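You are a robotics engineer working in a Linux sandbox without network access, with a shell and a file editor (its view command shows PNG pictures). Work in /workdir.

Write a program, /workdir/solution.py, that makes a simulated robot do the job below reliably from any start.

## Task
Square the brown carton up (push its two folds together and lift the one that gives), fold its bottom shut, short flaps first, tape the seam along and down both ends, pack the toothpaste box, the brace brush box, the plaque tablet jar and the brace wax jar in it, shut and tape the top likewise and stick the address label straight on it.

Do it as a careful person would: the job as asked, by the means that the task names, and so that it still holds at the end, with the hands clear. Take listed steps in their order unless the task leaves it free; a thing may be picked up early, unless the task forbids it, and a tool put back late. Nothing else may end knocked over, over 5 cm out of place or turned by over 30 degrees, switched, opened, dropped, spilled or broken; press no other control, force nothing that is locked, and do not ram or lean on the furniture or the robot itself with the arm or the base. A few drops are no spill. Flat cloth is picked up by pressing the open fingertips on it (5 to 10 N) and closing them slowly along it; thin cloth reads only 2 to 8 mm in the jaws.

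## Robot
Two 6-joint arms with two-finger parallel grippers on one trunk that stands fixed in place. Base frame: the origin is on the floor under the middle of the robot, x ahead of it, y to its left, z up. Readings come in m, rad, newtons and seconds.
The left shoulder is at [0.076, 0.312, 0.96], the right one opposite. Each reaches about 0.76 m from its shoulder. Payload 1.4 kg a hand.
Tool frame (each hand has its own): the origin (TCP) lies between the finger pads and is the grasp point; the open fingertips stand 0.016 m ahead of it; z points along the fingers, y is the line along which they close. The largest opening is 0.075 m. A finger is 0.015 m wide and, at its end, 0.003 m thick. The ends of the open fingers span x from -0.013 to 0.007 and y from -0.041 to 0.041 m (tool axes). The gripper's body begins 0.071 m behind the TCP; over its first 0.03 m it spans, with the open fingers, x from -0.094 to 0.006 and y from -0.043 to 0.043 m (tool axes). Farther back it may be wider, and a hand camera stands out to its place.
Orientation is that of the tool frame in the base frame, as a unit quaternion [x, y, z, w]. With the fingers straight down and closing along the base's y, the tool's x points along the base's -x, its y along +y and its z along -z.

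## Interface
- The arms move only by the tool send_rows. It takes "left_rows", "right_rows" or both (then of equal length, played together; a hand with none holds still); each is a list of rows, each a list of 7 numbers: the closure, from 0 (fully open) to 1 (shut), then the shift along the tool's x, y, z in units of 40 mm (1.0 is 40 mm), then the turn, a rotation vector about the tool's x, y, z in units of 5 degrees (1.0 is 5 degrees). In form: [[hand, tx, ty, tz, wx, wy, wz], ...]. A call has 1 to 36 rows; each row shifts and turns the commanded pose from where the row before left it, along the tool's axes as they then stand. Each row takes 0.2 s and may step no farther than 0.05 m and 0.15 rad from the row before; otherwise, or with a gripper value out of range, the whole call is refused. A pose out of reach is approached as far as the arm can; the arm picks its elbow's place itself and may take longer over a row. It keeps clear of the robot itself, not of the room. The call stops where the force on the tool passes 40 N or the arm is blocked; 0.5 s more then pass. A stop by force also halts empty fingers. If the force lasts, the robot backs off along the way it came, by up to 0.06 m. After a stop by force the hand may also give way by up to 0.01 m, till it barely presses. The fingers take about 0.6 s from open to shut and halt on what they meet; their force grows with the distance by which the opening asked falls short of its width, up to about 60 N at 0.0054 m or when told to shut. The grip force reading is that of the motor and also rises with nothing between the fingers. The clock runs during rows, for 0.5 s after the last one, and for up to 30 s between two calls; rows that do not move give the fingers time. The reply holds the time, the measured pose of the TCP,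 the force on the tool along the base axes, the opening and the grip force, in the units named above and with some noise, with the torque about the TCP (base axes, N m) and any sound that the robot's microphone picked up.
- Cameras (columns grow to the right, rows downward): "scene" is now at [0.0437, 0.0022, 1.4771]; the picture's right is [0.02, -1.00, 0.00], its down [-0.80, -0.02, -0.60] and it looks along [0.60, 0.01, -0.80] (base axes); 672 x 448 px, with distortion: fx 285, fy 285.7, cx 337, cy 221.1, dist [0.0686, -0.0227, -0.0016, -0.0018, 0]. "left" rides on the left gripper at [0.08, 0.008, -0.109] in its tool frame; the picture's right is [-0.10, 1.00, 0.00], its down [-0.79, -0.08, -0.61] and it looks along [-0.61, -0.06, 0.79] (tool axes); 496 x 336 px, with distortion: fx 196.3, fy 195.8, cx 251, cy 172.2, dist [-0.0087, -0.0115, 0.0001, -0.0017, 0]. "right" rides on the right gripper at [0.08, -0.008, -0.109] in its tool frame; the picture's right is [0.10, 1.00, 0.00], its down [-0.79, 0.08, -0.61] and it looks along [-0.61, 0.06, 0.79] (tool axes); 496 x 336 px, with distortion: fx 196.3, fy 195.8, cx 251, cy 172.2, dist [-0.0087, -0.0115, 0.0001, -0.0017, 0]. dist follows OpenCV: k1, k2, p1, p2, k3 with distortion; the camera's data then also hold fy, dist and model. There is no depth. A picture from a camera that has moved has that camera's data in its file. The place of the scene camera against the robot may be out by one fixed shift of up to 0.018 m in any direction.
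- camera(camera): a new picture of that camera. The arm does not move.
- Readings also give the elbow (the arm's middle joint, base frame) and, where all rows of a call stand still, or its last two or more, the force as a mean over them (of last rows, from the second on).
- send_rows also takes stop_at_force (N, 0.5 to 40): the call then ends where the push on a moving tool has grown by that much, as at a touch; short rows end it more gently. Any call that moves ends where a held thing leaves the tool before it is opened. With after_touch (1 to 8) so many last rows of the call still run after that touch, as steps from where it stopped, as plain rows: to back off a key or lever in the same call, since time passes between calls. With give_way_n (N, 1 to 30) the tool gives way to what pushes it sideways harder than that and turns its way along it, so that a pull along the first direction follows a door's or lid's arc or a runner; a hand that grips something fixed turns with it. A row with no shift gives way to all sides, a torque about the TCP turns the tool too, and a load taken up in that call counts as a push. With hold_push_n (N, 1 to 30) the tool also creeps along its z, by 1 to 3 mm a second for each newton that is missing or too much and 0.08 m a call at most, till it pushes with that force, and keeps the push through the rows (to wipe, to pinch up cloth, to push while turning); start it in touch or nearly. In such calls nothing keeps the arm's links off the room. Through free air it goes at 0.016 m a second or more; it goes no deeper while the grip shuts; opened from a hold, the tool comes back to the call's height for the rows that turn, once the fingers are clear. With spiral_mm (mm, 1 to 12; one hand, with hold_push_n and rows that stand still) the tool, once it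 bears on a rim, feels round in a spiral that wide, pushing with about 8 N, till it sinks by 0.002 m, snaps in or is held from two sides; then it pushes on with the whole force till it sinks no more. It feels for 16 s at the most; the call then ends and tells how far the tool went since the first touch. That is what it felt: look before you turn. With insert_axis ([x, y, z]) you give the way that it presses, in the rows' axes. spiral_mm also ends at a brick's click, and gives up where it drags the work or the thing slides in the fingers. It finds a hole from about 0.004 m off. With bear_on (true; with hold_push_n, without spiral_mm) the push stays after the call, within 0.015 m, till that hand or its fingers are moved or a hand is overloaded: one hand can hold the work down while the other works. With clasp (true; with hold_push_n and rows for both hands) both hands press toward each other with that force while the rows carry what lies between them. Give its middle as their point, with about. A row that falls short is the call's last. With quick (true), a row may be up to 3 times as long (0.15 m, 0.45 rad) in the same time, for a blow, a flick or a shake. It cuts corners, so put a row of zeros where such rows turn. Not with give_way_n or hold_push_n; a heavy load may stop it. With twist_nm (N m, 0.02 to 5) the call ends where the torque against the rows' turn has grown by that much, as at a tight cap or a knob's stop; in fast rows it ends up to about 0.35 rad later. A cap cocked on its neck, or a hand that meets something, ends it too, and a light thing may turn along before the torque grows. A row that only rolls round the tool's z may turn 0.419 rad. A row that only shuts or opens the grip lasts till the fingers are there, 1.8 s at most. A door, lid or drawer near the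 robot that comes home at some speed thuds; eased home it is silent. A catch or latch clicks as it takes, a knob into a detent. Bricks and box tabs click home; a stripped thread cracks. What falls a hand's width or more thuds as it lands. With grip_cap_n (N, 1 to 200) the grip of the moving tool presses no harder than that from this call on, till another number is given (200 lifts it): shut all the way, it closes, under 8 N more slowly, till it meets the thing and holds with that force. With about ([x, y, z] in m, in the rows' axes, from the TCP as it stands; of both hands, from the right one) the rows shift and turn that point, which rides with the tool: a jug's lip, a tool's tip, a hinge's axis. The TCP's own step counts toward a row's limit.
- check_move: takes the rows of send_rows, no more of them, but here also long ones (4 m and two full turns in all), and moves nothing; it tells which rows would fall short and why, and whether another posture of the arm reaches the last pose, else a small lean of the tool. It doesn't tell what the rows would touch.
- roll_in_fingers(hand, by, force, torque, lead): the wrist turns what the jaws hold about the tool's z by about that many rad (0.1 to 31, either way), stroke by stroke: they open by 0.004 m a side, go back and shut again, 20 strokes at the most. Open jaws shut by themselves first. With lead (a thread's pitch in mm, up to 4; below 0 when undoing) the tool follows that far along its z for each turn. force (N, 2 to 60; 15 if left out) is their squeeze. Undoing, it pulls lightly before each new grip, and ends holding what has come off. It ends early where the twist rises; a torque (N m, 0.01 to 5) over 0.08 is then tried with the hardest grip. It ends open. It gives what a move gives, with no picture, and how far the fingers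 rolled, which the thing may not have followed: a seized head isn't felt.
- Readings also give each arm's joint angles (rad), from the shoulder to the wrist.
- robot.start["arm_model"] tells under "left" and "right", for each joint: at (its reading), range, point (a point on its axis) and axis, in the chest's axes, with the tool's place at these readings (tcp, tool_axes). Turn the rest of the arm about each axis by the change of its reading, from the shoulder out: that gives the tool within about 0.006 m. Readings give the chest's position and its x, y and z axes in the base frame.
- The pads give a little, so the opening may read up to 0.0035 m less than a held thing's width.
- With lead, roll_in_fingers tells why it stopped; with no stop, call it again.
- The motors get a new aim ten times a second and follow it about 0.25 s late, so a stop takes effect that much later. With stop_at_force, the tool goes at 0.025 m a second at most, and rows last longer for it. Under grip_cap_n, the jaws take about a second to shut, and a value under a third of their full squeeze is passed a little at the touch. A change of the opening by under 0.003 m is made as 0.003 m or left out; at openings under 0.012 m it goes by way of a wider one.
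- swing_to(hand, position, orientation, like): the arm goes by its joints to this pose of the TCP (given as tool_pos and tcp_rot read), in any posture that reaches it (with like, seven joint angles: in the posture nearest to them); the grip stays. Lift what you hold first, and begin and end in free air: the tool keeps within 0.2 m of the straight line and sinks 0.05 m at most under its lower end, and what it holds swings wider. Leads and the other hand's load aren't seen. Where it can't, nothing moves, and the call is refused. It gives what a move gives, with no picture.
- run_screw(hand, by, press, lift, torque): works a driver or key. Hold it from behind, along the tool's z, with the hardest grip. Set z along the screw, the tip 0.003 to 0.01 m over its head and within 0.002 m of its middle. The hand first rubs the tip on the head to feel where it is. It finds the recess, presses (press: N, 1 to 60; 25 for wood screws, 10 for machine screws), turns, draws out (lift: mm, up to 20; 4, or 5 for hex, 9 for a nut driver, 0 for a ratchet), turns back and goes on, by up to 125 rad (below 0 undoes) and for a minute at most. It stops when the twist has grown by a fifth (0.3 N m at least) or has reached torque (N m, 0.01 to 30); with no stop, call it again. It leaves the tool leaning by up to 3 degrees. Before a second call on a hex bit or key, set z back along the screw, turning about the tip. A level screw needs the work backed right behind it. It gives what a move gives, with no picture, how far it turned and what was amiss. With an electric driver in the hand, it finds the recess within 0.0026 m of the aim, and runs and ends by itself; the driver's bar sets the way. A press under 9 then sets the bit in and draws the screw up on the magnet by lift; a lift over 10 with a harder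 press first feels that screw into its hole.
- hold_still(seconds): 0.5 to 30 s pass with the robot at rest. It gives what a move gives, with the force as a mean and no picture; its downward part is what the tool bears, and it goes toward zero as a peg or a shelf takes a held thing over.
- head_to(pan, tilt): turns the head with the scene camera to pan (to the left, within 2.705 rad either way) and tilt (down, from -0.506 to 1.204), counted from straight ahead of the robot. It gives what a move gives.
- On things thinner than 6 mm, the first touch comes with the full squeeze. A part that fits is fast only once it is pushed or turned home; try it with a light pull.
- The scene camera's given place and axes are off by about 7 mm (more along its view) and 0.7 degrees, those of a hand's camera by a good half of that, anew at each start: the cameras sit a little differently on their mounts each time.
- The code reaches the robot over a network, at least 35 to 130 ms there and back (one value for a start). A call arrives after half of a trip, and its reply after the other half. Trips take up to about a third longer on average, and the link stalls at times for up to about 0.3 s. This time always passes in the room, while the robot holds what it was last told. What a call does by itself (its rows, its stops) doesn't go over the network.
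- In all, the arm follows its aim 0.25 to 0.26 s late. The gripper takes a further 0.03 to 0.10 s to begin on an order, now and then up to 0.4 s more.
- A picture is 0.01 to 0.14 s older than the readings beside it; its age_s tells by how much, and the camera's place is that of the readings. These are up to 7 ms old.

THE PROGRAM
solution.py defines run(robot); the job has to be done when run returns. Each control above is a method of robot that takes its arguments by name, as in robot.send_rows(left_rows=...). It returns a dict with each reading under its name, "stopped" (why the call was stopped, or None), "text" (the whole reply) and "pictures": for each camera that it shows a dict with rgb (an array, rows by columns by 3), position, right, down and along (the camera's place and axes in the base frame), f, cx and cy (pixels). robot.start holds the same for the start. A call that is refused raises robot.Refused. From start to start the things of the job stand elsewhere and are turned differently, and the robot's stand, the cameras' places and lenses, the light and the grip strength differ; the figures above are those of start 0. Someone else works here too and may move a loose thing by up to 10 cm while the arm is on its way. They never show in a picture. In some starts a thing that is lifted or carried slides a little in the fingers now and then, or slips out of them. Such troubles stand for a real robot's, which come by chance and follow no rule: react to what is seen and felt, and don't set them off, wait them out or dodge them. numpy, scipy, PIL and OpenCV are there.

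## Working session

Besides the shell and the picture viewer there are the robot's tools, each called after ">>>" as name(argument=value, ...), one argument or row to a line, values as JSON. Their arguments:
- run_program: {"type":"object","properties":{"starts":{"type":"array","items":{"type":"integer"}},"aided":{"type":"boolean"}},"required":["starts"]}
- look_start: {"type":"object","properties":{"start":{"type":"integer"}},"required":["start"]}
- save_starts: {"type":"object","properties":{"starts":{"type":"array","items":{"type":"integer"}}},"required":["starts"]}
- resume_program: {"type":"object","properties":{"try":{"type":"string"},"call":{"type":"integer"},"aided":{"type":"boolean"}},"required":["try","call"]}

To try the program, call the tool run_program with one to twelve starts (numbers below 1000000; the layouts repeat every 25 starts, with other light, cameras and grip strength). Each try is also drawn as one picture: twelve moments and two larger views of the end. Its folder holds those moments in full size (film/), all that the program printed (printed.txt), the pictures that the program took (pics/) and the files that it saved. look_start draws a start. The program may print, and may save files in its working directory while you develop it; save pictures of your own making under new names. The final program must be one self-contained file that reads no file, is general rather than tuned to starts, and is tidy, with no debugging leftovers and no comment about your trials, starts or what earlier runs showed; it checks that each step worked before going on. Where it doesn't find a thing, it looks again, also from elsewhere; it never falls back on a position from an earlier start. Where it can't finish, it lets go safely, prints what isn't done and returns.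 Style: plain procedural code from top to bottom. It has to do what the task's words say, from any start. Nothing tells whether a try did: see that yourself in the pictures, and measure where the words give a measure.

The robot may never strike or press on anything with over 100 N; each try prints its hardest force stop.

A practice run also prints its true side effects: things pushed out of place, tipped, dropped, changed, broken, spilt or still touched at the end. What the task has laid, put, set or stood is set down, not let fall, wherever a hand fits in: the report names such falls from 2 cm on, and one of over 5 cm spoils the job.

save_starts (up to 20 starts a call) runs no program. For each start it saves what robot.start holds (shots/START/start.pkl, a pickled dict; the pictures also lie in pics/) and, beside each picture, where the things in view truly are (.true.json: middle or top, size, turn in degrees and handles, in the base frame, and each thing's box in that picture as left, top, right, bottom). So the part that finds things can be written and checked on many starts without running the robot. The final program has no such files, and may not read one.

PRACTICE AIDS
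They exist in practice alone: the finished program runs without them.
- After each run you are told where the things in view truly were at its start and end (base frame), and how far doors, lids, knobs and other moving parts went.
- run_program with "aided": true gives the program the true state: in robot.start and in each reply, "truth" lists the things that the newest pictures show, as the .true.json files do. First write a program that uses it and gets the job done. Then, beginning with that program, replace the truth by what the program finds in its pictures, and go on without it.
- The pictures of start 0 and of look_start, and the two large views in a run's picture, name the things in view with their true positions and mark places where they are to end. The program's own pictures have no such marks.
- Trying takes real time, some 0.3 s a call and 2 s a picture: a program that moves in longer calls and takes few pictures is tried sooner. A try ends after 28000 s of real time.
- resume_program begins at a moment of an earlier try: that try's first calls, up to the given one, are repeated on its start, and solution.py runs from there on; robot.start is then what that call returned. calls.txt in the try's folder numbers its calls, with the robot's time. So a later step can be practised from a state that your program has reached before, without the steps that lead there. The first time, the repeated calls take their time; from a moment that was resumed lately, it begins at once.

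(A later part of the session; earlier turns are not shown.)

```bash
cd /workdir && sed -n 1,540p dev/job.py
```

```text
def within(box, v, u, height):
    """A point given by its place over the carton's footprint and its height over the table."""
    return box.c + rz(box.yaw) @ V(v, u, height)


def relative(box, point):
    return (point - box.c) @ rz(box.yaw)


def outside(points, box, half=(0.0735, 0.1035)):
    """How far points lie from a rectangle on the table, by default the footprint of the standing carton."""
    return np.linalg.norm(np.maximum(abs(relative(box, points))[..., :2] - half, 0), axis=-1)


# ---------------------------------------------------------------- finding the carton, and calibrating on it

def sample(view, points):
    """Log colours at these points of the room."""
    uv = pixels(view, points).astype(np.float32)
    colours = cv2.remap(view.log, uv.reshape(-1, uv.shape[-2], 2), None, cv2.INTER_LINEAR)
    return colours.reshape(*uv.shape[:-1], 3)


def faces(box):
    """Points spread over the carton's panels."""
    quads, shares = carton_quads(box), np.linspace(0.08, 0.92, 4)
    return np.concatenate([quads[:, 0] + a * (quads[:, 1] - quads[:, 0]) + b * (quads[:, 3] - quads[:, 0])
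                           for a in shares for b in shares])


def unevenness(view, points):
    """How far the colours at these points are from being one and the same brown, or tape."""
    colours = sample(view, points)
    warmth = colours[..., 0] - colours[..., 2]
    middle = np.median(warmth, axis=-1)
    off = warmth - middle[..., None]
    return np.where(S.taped & (off > 0.28), 0, np.minimum(abs(off), 0.1)).mean(-1) + (abs(middle - 0.65) > 0.35)


def likely_places(view, box, reach, turn):
    """Places around the expected one at which the carton's outline would hold the most even brown."""
    steps = np.arange(-reach, reach + 0.001, 0.012)
    shifts = np.array([V(x, y, 0) for x in steps for y in steps])
    points, ranked = faces(box) - box.c, []
    for yaw in np.arange(-turn, turn + 1, 5):
        uneven = unevenness(view, box.c + shifts[:, None] + points @ rz(yaw).T)
        ranked.append((uneven.min(), *shifts[uneven.argmin(), :2], yaw))
    return [changed(box, np.r_[t[1:], np.zeros(5)]) for t in sorted(ranked)[:4]]


def expect(box, place=0.012, yaw=4.0, skew=2.0, flaps=3.0):
    """Follow the carton anew from this guess, with these doubts."""
    S.box = S.guess = box
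    follow(np.r_[place, place, yaw, skew, np.broadcast_to(flaps, 4)])


def accept(result):
    believe(result)
    S.box = changed(S.guess, S.x[N:])


def find_carton(*guesses, reach=0.12, turn=20, **doubts):
    """With the arms out of the way, search the scene picture for the carton in any of the guessed states."""
    rest()
    view, results = look("scene"), []
    for box in [box for guess in guesses for box in [guess] + likely_places(view, guess, reach, turn)]:
        expect(box, **doubts)
        result = sight(view, shape_of(box))
        view.p, view.R = camera_pose("scene", view.picture, result.x)
        results.append((result.score - 800 * unevenness(view, faces(changed(box, result.x[N:]))), result, box))
    _, result, box = max(results, key=lambda entry: entry[0]); say("  scene", [f"{e[0]:.0f}/{e[1].score:.0f}" for e in results], f"{result.share:.2f}")
    require(result.share > 0.3, "the carton is not to be seen")
    expect(box, **doubts)
    accept(result)
    S.view = develop("scene", view.picture)
    return S.box


def glance(side, view=None):
    """Improve what is known of the carton and of this arm from its camera. Tells whether the carton was there."""
    result = sight(view or look(side), shape_of(S.guess))
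    there = result.count > 30 and result.share > 0.24
    if there:
        accept(result)
    return there


def facing(target, R, distance):
    """The pose from which a hand's camera has the target just above its fingertips."""
    return target - distance * unit(R @ V(-0.36, 0, 1)) - R @ V(0.08, 0, -0.109), R, JAWS


def correct(measure, measured, doubt):
    """A Kalman step for a direct measurement."""
    H = np.array([(measure(S.x + step) - measure(S.x)) / 1e-4 for step in 1e-4 * np.eye(len(S.x))]).T
    gain = np.linalg.solve(H @ S.P @ H.T + doubt ** 2 * np.eye(len(H)), H @ S.P).T
    believe(SimpleNamespace(x=S.x + gain @ (measured - measure(S.x)), P=S.P - gain @ H @ S.P))


def calibrate_mount(side, views):
    """Place a hand's camera by its open fingertips, the only dark things that all its views share."""
    def expected(x):
        (offset, mount), x = S.mount[side], x[FIRST[side]:]
        corners = np.array([V(0.005, y, TIP) for y in (-0.039, 0.039)])
        return pixels(views[0], corners, (offset + x[9:12], turned(x[12:15]) @ mount)).ravel()

    light, found = np.max([view.rgb[..., 0] for view in views], axis=0).astype(np.float32), []
    for u, v in np.rint(expected(S.x)).astype(int).reshape(2, 2):
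        patch = cv2.resize(light[v - 18:v + 22, u - 22:u + 22], None, fx=4, fy=4, interpolation=cv2.INTER_CUBIC)
        dark = patch < (np.percentile(patch, 4) + np.percentile(patch[:40], 30)) / 2
        labels = cv2.connectedComponents(dark.astype(np.uint8))[1]
        rows, columns = np.nonzero(labels == np.bincount(labels[-8:][dark[-8:]], minlength=2).argmax())
        top = rows < rows.min() + 5
        found += [u - 22 + (columns[top].mean() - 1.5) / 4, v - 18 + (rows.min() - 2) / 4]
    error = found - expected(S.x)
    if abs(error).max() < 17 and abs(error[1] - error[3]) < 3.5:
        correct(expected, V(*found), 0.7)


def calibrate():
    """Find the flat carton, then learn each arm's joint offsets from three views of it."""
    S.x, S.P = np.zeros(N), np.diag(DOUBT ** 2)
    box = find_carton(S.box, reach=0.2, turn=30, skew=0.2, flaps=0.3)
    S.tint["scene"] = np.median(sample(S.view, faces(box)), axis=0)
    for side, s in MIRROR.items():
        views = []
        for azimuth, tilt, roll in ((40, 22, 0), (65, 30, 75), (45, 25, -65)):
            swing(**{side: facing(within(box, 0, -0.07, 0), lean(azimuth * s, tilt, roll * s), 0.32)}, wait=1)
            views.append(look(side))
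        rest(side)
        calibrate_mount(side, views)
        require(sum(glance(side, view) for view in views) > 1, "the carton was not to be seen from the hand")
        S.tint[side] = np.median([np.median(sample(view, faces(S.box)[::2]), axis=0) for view in views], axis=0)
    box = S.box
    require(size(find_carton(box, skew=0.2, flaps=0.3).c - box.c) < 0.008, "the carton has moved")


# ---------------------------------------------------------------- finding the other things by their colours

# Each test takes red over green, green over blue and lightness, all as logarithms and relative to the carton.
COLOURS = {
    "red": lambda a, b, light: (a > 0.42) & (b < 0.12),
    "orange": lambda a, b, light: (a > 0.1) & (a < 0.5) & (b > 0.25),
    "purple": lambda a, b, light: (a > -0.1) & (b < -0.6),
    "green": lambda a, b, light: (a < -0.42) & (b > -0.22),
    "blue": lambda a, b, light: (a < -0.27) & (b < -0.48) & (b < 0.6 * a - 0.1),
    "dark": lambda a, b, light: (b < -0.25) & (a > -0.5) & (light < -0.25),
    "white": lambda a, b, light: (b < -0.15) & (light > 0.25),
    "not wood": lambda a, b, light: b < -0.15,
}
CELL = 0.0015


def coloured(view, colour, points):
    c = sample(view, points) - S.tint[view.name]
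    return COLOURS[colour](c[..., 0] - c[..., 1], c[..., 1] - c[..., 2], c.mean(-1)) & (c.mean(-1) > -2.5)


def colour_map(view, colour, height, middle, half):
    """Where a level square shows the colour, with x along the columns, and the place of its first cell."""
    xs, ys = middle[:2, None] + np.arange(-half, half, CELL)
    points = np.stack(np.broadcast_arrays(xs, ys[:, None], TABLE + height), -1)
    return coloured(view, colour, points).astype(np.uint8), points[0, 0, :2]


def morphed(mask, operation, width):
    return cv2.morphologyEx(mask, operation, cv2.getStructuringElement(cv2.MORPH_ELLIPSE, (int(width / CELL) | 1,) * 2))


def patch(view, colour, height, sides, near, reach, join=0.005, yaw=0):
    """The patch of a colour, this high over the table and near a place and yaw, whose sides are most like those given."""
    mask, origin = colour_map(view, colour, height, near, reach + sides[0])
    for operation, width in ((cv2.MORPH_OPEN, 0.004), (cv2.MORPH_CLOSE, join), (cv2.MORPH_OPEN, min(sides[1] / 4, 0.018))):
        mask = morphed(mask, operation, width)
        contours = cv2.findContours(mask, cv2.RETR_EXTERNAL, cv2.CHAIN_APPROX_NONE)[0]
        cv2.drawContours(mask, contours, -1, 1, cv2.FILLED)
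    found = []
    for contour in contours:
        corners = cv2.boxPoints(cv2.minAreaRect(contour)) * CELL + origin
        short, long = sorted(corners[[0, 2]] - corners[1], key=size)
        misfit = max(abs(size(long) - sides[0]), abs(size(short) - sides[1])) / (0.012 + 0.12 * sides[0])
        if misfit < 1 and size(corners.mean(0) - near[:2]) < reach:
            found.append(SimpleNamespace(c=on_table(corners.mean(0)), yaw=yaw + wrap(heading(long) - yaw, 180), misfit=misfit))
    return min(found, key=lambda thing: thing.misfit, default=None)


def see_gun(view, near, reach):
    """The lying gun, by the middle of its handle. Its yaw points from the handle to the roller."""
    return patch(view, "red", 0.029, (0.133, 0.03), near.c, reach, yaw=near.yaw)


def survey():
    """Note where the tray, the gun, the label feeder and the table's front edge are."""
    view, c = look("scene"), S.box.c
    S.tray = patch(view, "not wood", 0.008, (0.282, 0.172), c + 0.24 * Y, 0.2)
    S.gun = see_gun(view, SimpleNamespace(c=c - 0.33 * Y, yaw=0), 0.3)
    S.feeder = patch(view, "dark", 0.0375, (0.16, 0.155), c - 0.48 * Y, 0.25, join=0.012)
    require(S.tray and S.gun and S.feeder, "the tray, the tape gun and the label feeder are not all to be seen")
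    line = on_table(S.tray.c) - np.arange(0.15, 0.3, CELL)[:, None] * X
    S.front = line[coloured(view, "not wood", line).argmax(), 0]


def plan():
    """Choose where the carton is squared up, where it is stood and packed, and where its long flaps are folded and taped."""
    S.spot = on_table(V(max(0.39, S.tray.c[0] - 0.1), S.tray.c[1] - 0.245))
    S.stand = on_table(V(max(0.42, S.tray.c[0] - 0.11), min(S.spot[1], 0.03)))
    S.bench = carton(V(min(S.tray.c[0] + 0.045, 0.465), min(S.tray.c[1] - 0.25, 0.02)), 54, 90)


# ---------------------------------------------------------------- the tape gun

# Places in the gun's axes, from the middle of its handle: x toward the roller, y toward the roll, z up as it lies.
ROLLER, HUB, WEIGHT = V(0.233, -0.032, 0), V(0.122, 0.03, 0), V(0.112, 0.016, -0.004)
GRASPS = {"plain": (V(0.007, 0, -0.002), rot(Y, -20) @ DOWN), "reversed": (V(0.047, 0, -0.002), rot(Y, -20) @ DOWN @ rz(180))}


def lying(gun, lift=0.0):
    """The place of the roller and the axes of a gun on the table."""
    return gun.c + rz(gun.yaw) @ ROLLER + (0.029 + lift) * Z, rz(gun.yaw)


def holding(roller, G, force=(0, 0, 0), carried=1.0, grasp=None):
    """The way point at which the held gun has this roller place and these axes, and pushes with a force."""
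    offset, R = grasp or S.grasp
    loads = (4 * carried * Z, roller + G @ (WEIGHT - ROLLER)), (V(*force), roller)
    return loaded("right", roller + G @ (offset - ROLLER), G @ R, *loads)


def held_gun():
    (p, R), (offset, turn) = pose("right"), S.grasp
    return p + R @ turn.T @ (ROLLER - offset), R @ turn.T


def take_gun(way):
    """Grip the handle of the lying gun and lift it."""
    def over(lift):
        return (*holding(*lying(S.gun, lift), carried=0), 0.055)

    S.grasp = GRASPS[way]
    for _ in range(4):
        swing(right=over(0.1), wait=1)
        gun = see_gun(look("right"), S.gun, 0.15)
        if gun and size(gun.c - S.gun.c) < 0.02:
            break
        if not gun:
            rest()
            gun = see_gun(look("scene"), S.gun, 0.4)
        require(gun, "the tape gun is not to be seen")
        S.gun = gun
    S.gun = gun
    S.home = S.home or gun
    go(right=[over(0.05), over(0)], step=0.015)
    grip("right", 0, thing="gun")
    require(0.017 < opening("right") < 0.026, "the tape gun's handle was missed")
    S.pivot["right"] = S.grasp[1].T @ (ROLLER - S.grasp[0])
    go(right=holding(*lying(gun, 0.015)), step=0.01)
    go(right=[holding(*lying(gun, 0.08)), aloft(gun)], step=0.025)


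def aloft(place):
    """The gun flat above a place, higher than the label feeder and a little away from the carton."""
    roller, G = lying(place, 0.1)
    return holding(roller - 0.04 * Y, G)


def lay_gun(place):
    swing(right=aloft(place))
    go(right=[holding(*lying(place, lift)) for lift in (0.08, 0.012)], step=0.03)
    go(right=holding(*lying(place, -0.002), carried=0), step=0.005)
    S.gun, S.pivot["right"] = place, TIP * Z
    grip("right", 0.055, wait=2)
    go(right=(aim("right")[0] + 0.1 * Z, None))


def put_gun_back():
    take_gun("plain")
    lay_gun(S.home)
    rest()
    require(see_gun(look("scene"), S.home, 0.025), "the tape gun is not back in its place")


def parking_place():
    """A free place where the gun lies across the arm, so that the wrist can take it in either grasp."""
    def beside(c, half):
        return outside(points, SimpleNamespace(c=c, yaw=0), half)

    discs = np.array([V(-0.065, 0, 0), V(0, 0, 0), V(0.06, 0, 0), HUB, V(0.19, -0.01, 0), ROLLER])
    radii, ranked = V(0.05, 0.04, 0.035, 0.058, 0.03, 0.02), []
    for x in np.arange(0.25, 0.59, 0.015):
        for y in np.arange(-0.52, -0.2, 0.015):
            for across in (67, 76, 85, 94, 103):
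                gun = SimpleNamespace(c=on_table(V(x, y)), yaw=heading(V(x - 0.06, y + 0.3)) + across)
                points = gun.c + discs @ rz(gun.yaw).T
                gaps = np.min([beside(S.bench.c, 0) - 0.127, beside(S.bench.c - 0.05 * X, (0.12, 0.105)),
                               beside(S.feeder.c - 0.01 * X, (0.075, 0.064)), S.tray.c[0] + 0.19 - points[:, 0]], axis=0)
                margin = min((gaps - radii).min(), points[3, 0] - S.front - 0.05, 0.035)
                ranked.append((margin - 0.0004 * abs(across - 85) - 0.01 * size(points[3] - S.gun.c), gun))
    for _, gun in sorted(ranked, key=lambda entry: -entry[0]):
        if min(room("right", *holding(*lying(gun, lift), grasp=grasp)) for grasp in GRASPS.values() for lift in (0, 0.1)) > 5:
            return gun
    raise Trouble("there is no room to turn the tape gun")


# ---------------------------------------------------------------- squaring the carton up

def slide(points, goals, turns, force):
    """Press both shut hands on the carton at two points and slide them to two goals."""
    swing(**{s: at(s, points[s] + 0.09 * Z, turns[s], gap=0) for s in SIDES})
    go(**{s: at(s, points[s] + 0.02 * Z, turns[s]) for s in SIDES})
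    go(**{s: [at(s, points[s] - 0.002 * Z, turns[s]), at(s, points[s], turns[s], -force * Z)] for s in SIDES}, step=0.005)
    lag = {s: np.zeros(3) for s in SIDES}
    for share in (0.34, 0.67, 1, 1, 1):
        wanted = goals(share)
        go(**{s: at(s, wanted[s] + lag[s], turns[s], -force * Z) for s in SIDES}, step=0.01)
        errors = {s: (wanted[s] - tips(s)) * V(1, 1, 0) for s in SIDES}
        lag = {s: lag[s] + 0.8 * errors[s] for s in SIDES}
        if share == 1 and max(map(size, errors.values())) < 0.004:
            break
    go(**{s: at(s, tips(s), turns[s], -force / 2 * Z) for s in SIDES}, step=0.012)
    go(**{s: at(s, tips(s) + 0.06 * Z, turns[s]) for s in SIDES}, step=0.02)


def drag(box, c, yaw, spots, turns, force):
    """Slide the carton to a place and yaw by pressing on two spots of it."""
    def goals(share):
        moved = carton(box.c + share * (c - box.c), box.yaw + share * (yaw - box.yaw), box.skew)
        return {s: within(moved, *spots[s]) for s in SIDES}
    slide(goals(0), goals, turns, force)
    box.c, box.yaw = on_table(c), yaw


def make_room():
    """Bring the gun and the flat carton apart, so that a hand fits at each fold."""
    S.gun = see_gun(look("scene"), S.gun, 0.2) or S.gun
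    behind = S.spot[0] + 0.13 - (S.gun.c + rz(S.gun.yaw) @ HUB)[0]
    beside = S.gun.c[1] + 0.066 * abs(sin(S.gun.yaw)) - (S.spot[1] - 0.335)
    if behind > 0.012 or beside > 0.008:
        take_gun("plain")
        lay_gun(SimpleNamespace(c=on_table(V(S.gun.c[0] + max(behind, 0), min(S.gun.c[1], S.spot[1] - 0.335))), yaw=0))
    for _ in range(3):
        box = find_carton(S.box, skew=0.2, flaps=0.3)
        if size(box.c - S.spot) < 0.015 and abs(box.yaw) < 6:
            return
        drag(box, S.spot, 0, {"left": (0, 0.04, 0.01), "right": (0, -0.17, 0.012)},
             {"left": lean(-45, 15), "right": lean(20, 15)}, 4)
    box = find_carton(S.box, skew=0.2, flaps=0.3)
    require(size(box.c - S.spot) < 0.03 and abs(box.yaw) < 12, "the flat carton does not slide")


# Angle of the lifted wall, push toward the left fold, push down, and the hand's tilt.
RAISING = ((26, 14, 0, 19.5), (32, 11, 0, 19.5), (45, 8, 0, 19.5), (58, 6, 0, 23), (70, 5, 0, 27), (80, 4.5, 0, 31),
           (90, 4.5, 3, 31), (97, 4.5, 9, 31))
OVERBENDING = ((105, 3, 8.5, 31), (115, 1, 7.5, 31), (125, 0, 6.5, 31), (133, 0, 6, 31), (139, 0, 6, 31))


def square_up():
    """The left hand stops the left fold. The right one pushes the right fold toward it, lifts it and overbends it."""
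    if S.box.skew > 165:
        make_room()
    box, opened = S.box, 180 - S.box.skew
    G, x = rz(box.yaw), -0.035
    RL, RR = G @ lean(-90, 26, -90), G @ lean(90, 19.5, 90)
    start = V(x, -0.242, 0)

    def stop(push, down=18):
        return at("left", within(box, x, 0.111, 0.002), RL, G @ V(0, -push, -down))

    def arc(angle, push, down=0, tilt=19.5, clear=0.0):
        risen = V(0, WIDTH * (1 - cos(angle)), WIDTH * sin(angle) - 0.005)
        force = push * unit(V(0, WIDTH + LENGTH, 0) - risen) - down * Z
        return at("right", within(box, *(start + risen + V(0, -clear, clear))), G @ lean(90, tilt, 90), G @ force, 0.015)

    def fold():
        return relative(box, tips("right")) - start

    swing(left=at("left", within(box, x, 0.114, 0.07), RL, gap=0), right=arc(opened, 0, clear=0.06), wait=1)
    require(glance("left") and size(S.box.c - box.c) < 0.012, "the carton has moved")
    go(left=at("left", within(box, x, 0.112, 0.018), RL), right=arc(opened, 0, clear=0.022), step=0.02)
    go(left=[at("left", within(box, x, 0.111, 0.002), RL, 4 * RL[:, 2]), stop(0)], step=0.005)
    if opened < 15:
        go(right=at("right", within(box, x, -0.266, 0.002), RR, 3 * RR[:, 2]), step=0.005)
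        start[2] = relative(box, tips("right"))[2]; tr("table", mm(relative(box, tips("left"))), mm(relative(box, tips("right"))))
        go(right=at("right", within(box, x, -0.238, start[2] - 0.002), RR, G @ V(0, 3, -3)), step=0.005)
        start[1] = relative(box, tips("left"))[1] - 0.353
        go(left=stop(4), right=arc(2, 7, 2), step=0.005)
        start[1] += fold()[1]; tr("2", mm(relative(box, tips("left"))), mm(relative(box, tips("right"))))
        go(left=stop(5), right=arc(8, 7), step=0.005)
        go(left=stop(12), right=arc(10, 18), step=0.01, turn=2.3); tr("10", mm(fold()))
        require(fold()[1] < 0.025, "the finger slipped off the carton's fold")
        go(right=arc(20, 17), step=0.006, turn=2.3); tr("20", mm(fold()))
        require(fold()[1] < 0.035, "the finger slipped off the carton's fold")
    go(left=[stop(7)] * 3 + [stop(4, 14)], right=[arc(*stage) for stage in RAISING if stage[0] > opened], step=0.01, turn=2.3); tr("97", mm(fold()))
    go(left=[at("left", within(box, x, 0.135, 0.04), RL), at("left", within(box, x, 0.25, 0.12), RL),
             at("left", within(box, x, 0.33, 0.2), G @ lean(-90, 10, -90))], step=0.03); tr("free", mm(fold()))
    go(right=[arc(*stage) for stage in OVERBENDING], step=0.01); tr("139", mm(fold()))
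    bent = 180 - np.degrees(np.arcsin(min((fold()[2] + 0.005) / WIDTH, 1)))
    slid = fold()[1] - WIDTH * (1 - cos(bent))
    start[1] += slid
    go(right=[arc(angle, 0, 1, 31) for angle in (130, 120, 110, 100)] + [arc(95, 0, 0, 35, clear=0.04)], step=0.015)
    box = recheck(variant(c=within(box, 0, slid + 0.005, 0), skew=max(235 - bent, 99)), skew=6); say("  felt", round(bent), mm(slid))
    require(box.skew < 106, "the carton did not stay square")


def pinching(slant, pitch):
    """Jaws that close across a level flap from the front left, then pitched down toward the far side."""
    return rot(Y, pitch) @ lean(-slant, 90, 90)


def stand_up():
    """Pinch the uppermost near flap of the lying carton and swing the carton onto its far end."""
    if not S.box.lying:
        return
    box, yaw, lower = S.box, 10, S.box.lower
    G, spot = rz(box.yaw), V(-0.095, 0.01, 0)
    roof, R = carton_quads(box)[0].mean(0), rz(box.yaw) @ pinching(47, 30)
    middle, goal = roof - 0.0718 * Z, S.stand
    foot = HINGE[0] + (BOARD if lower else FLAP[0])

    def swung(share, clear=0.012, over=0):
        c, B = middle + share * (goal - middle), rz(box.yaw + share * (yaw - box.yaw))
        c[2] = TABLE + foot * sin(90 * share) + 0.0735 * cos(90 * share) + clear
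        return at("left", c + B @ rot(Y, 90 * share) @ (spot + 0.0718 * Z), B @ pinching(47, max(30, 90 * share + over)))

    swing(left=at("left", roof + G @ (spot + V(-0.05, 0.02, 0.06)), R, gap=0.056), wait=1)
    require(glance("left") and size(S.box.c - box.c) < 0.012, "the carton has moved")
    go(left=[at("left", roof + G @ (spot + shift), R) for shift in (V(-0.04, 0.015, -0.008), V(0, 0, -0.008))], step=0.015)
    go(left=at("left", roof + G @ (spot + V(0.004, 0, 0.012)), R, gap=0.015), step=0.005)
    grip("left", 0, cap=20, thing="carton"); tr("pinched", opening("left"))
    go(left=[swung(share) for share in (0.1, 0.2, 0.33, 0.5)] + [swung(share, 0.02, 8) for share in (0.65, 0.8, 1)], step=0.015, turn=5.7); tr("hang")
    go(left=swung(1, -0.002), step=0.005, turn=2.3); tr("down")
    grip("left", 0.05)
    p, R = aim("left")
    go(left=(p - 0.07 * R[:, 2], R), step=0.02)
    recheck(carton(goal, yaw, box.skew + 4 * (not lower), lower=lower), reach=0.06, skew=4)


def variant(**changes):
    return SimpleNamespace(**{**vars(S.box), **changes})


def recheck(*guesses, reach=0.05, **doubts):
    """Find the opened carton in the scene picture, then look at it from both hands."""
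    find_carton(*guesses, reach=reach, **doubts)
    for side, s in MIRROR.items():
        swing(**{side: facing(within(S.box, 0, 0, 0.12), lean(50 * s, 25), 0.33)}, wait=1)
        require(glance(side), "the carton has moved")
    rest()
    return S.box


# ---------------------------------------------------------------- folding the flaps

FAR, LEFT, NEAR, RIGHT = range(4)


def crease(box, flap):
    """The middle of a flap's crease, on the inner face, and the directions out of the carton and along the crease."""
    a, b = carton_quads(box)[3 * flap + 1, :2]
    out = np.cross(unit(b - a), Z)
    return (a + b) / 2 - out * BOARD / 2, out, unit(b - a)


def leading(R, normal, gap):
    """From between the fingertips to the edge that touches a surface with this normal: a pad's, if the jaws are open."""
    facing = np.clip(5 * normal @ R, -1, 1)
    return R @ V(-0.0015 - 0.0065 * facing[0], facing[1] * (gap / 2 if gap else -0.003), 0)


def on_flap(side, flap, R, angle, reach, push=0.0, clear=0.0, inward=0.0, lift=0.0, gap=0.0):
    """Fingertips on a flap's outer face, this far from the crease, pushing across it and level inward.

    Short flaps are pushed toward the long diagonal, which squares a skewed carton instead of collapsing it.
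    """
    c, out, along = crease(S.box, flap)
    c = c + flap % 2 * np.interp(S.box.skew, [90, 97, 100, 120], [0, 0.008, 0.022, 0.028]) * along
    normal, radial = out * cos(angle) + Z * sin(angle), Z * cos(angle) - out * sin(angle)
    point = c + reach * radial + (BOARD + clear) * normal - leading(R, normal, gap) + lift * Z
    line = unit((S.box.c - c) * V(1, 1, 0))
    return at(side, point, R, (push * cos(angle) + inward) * line - push * sin(angle) * Z, gap)


def felt_angle(side, flap, near):
    """The angle of the flap that this hand's tips lie on."""
    c, out, _ = crease(S.box, flap)
    d = tips(side) + leading(pose(side)[1], out * cos(near) + Z * sin(near), S.gap[side]) - c
    d = V(d[2], -d @ out)
    return wrap(heading(d) - 80) + 80 + np.degrees(np.arcsin(min(BOARD / size(d), 1)))


def toward(flap, tilt, roll=0):
    """A hand that leans in over a flap from outside."""
    return lean(S.box.yaw + 90 * flap + 180, tilt, roll)


def break_crease(side, flap, R, gap, push, brace):
    """Bend a fresh crease, pushing harder as long as it resists. brace(force) is the other hand's way point."""
    other, angle, most = SIDES[side == "left"], 0, push + 6
    go(**{side: on_flap(side, flap, R, 0, 0.057, gap=gap), other: brace(0)}, step=0.005)
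    for _ in range(10):
        force = push * np.interp(angle, [20, 50], [1, 0.65])
        go(**{side: on_flap(side, flap, R, angle + 12, 0.057, force, gap=gap), other: brace(force * cos(angle + 12))}, step=0.005)
        before, angle = angle, felt_angle(side, flap, angle); tr(f"bend {flap} {force:.1f} {angle:.0f}", mm(relative(S.box, tips(side))), mm(relative(S.box, tips(other))))
        if angle > 58:
            return
        if angle < before + 7:
            push = min(push + 1.5, most)
    require(angle > 45, "a flap does not fold")


def break_short_creases():
    """Bend one short flap after the other with the pads of open jaws, while the other hand backs the carton."""
    flaps, G = {"left": LEFT, "right": RIGHT}, rz(S.box.yaw)
    turns = {s: G @ rot(Y, -25) @ G.T @ toward(flaps[s], 12, 90 * MIRROR[s]) for s in SIDES}

    def astride(side, angle, reach, **how):
        return on_flap(side, flaps[side], turns[side], angle, reach, gap=0.055, **how)

    left, right = S.box.upper[[LEFT, RIGHT]]
    if min(left, right) > 17:
        return
    swing(**{s: astride(s, 0, 0.057, clear=0.02, lift=0.05) for s in SIDES})
    if right < 17:
        go(right=astride("right", 0, 0.057, clear=0.018), left=astride("left", 0, 0.026, clear=0.018), step=0.02)
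        break_crease("right", RIGHT, turns["right"], 0.055, 6, lambda force: astride("left", 0, 0.026, inward=force))
        go(right=[astride("right", 50, 0.055), astride("right", 35, 0.05, clear=0.004)],
           left=[astride("left", 0, 0.026), astride("left", 0, 0.035, clear=0.01)], step=0.01)
    go(right=astride("right", 35, 0.024, clear=0.006), left=astride("left", 0, 0.057, clear=0.01), step=0.01)
    break_crease("left", LEFT, turns["left"], 0.055, 6, lambda force: astride("right", 35, 0.024, inward=force))
    go(left=[astride("left", 45, 0.055), astride("left", 30, 0.057, clear=0.01), astride("left", 30, 0.057, clear=0.01, lift=0.05)],
       right=[astride("right", 35, 0.024), astride("right", 30, 0.04, clear=0.01), astride("right", 30, 0.057, clear=0.01, lift=0.05)], step=0.012); tr("broken")
    box = recheck(variant(upper=V(0, 28, 0, 26), skew=min(S.box.skew, 95)), flaps=(3, 8, 3, 8))
    require(min(box.upper[[LEFT, RIGHT]]) > 15, "the short flaps do not bend")


def fold_short_flaps():
    """Overbend both short flaps together so that they rest level."""
    flaps = {"left": LEFT, "right": RIGHT}
```

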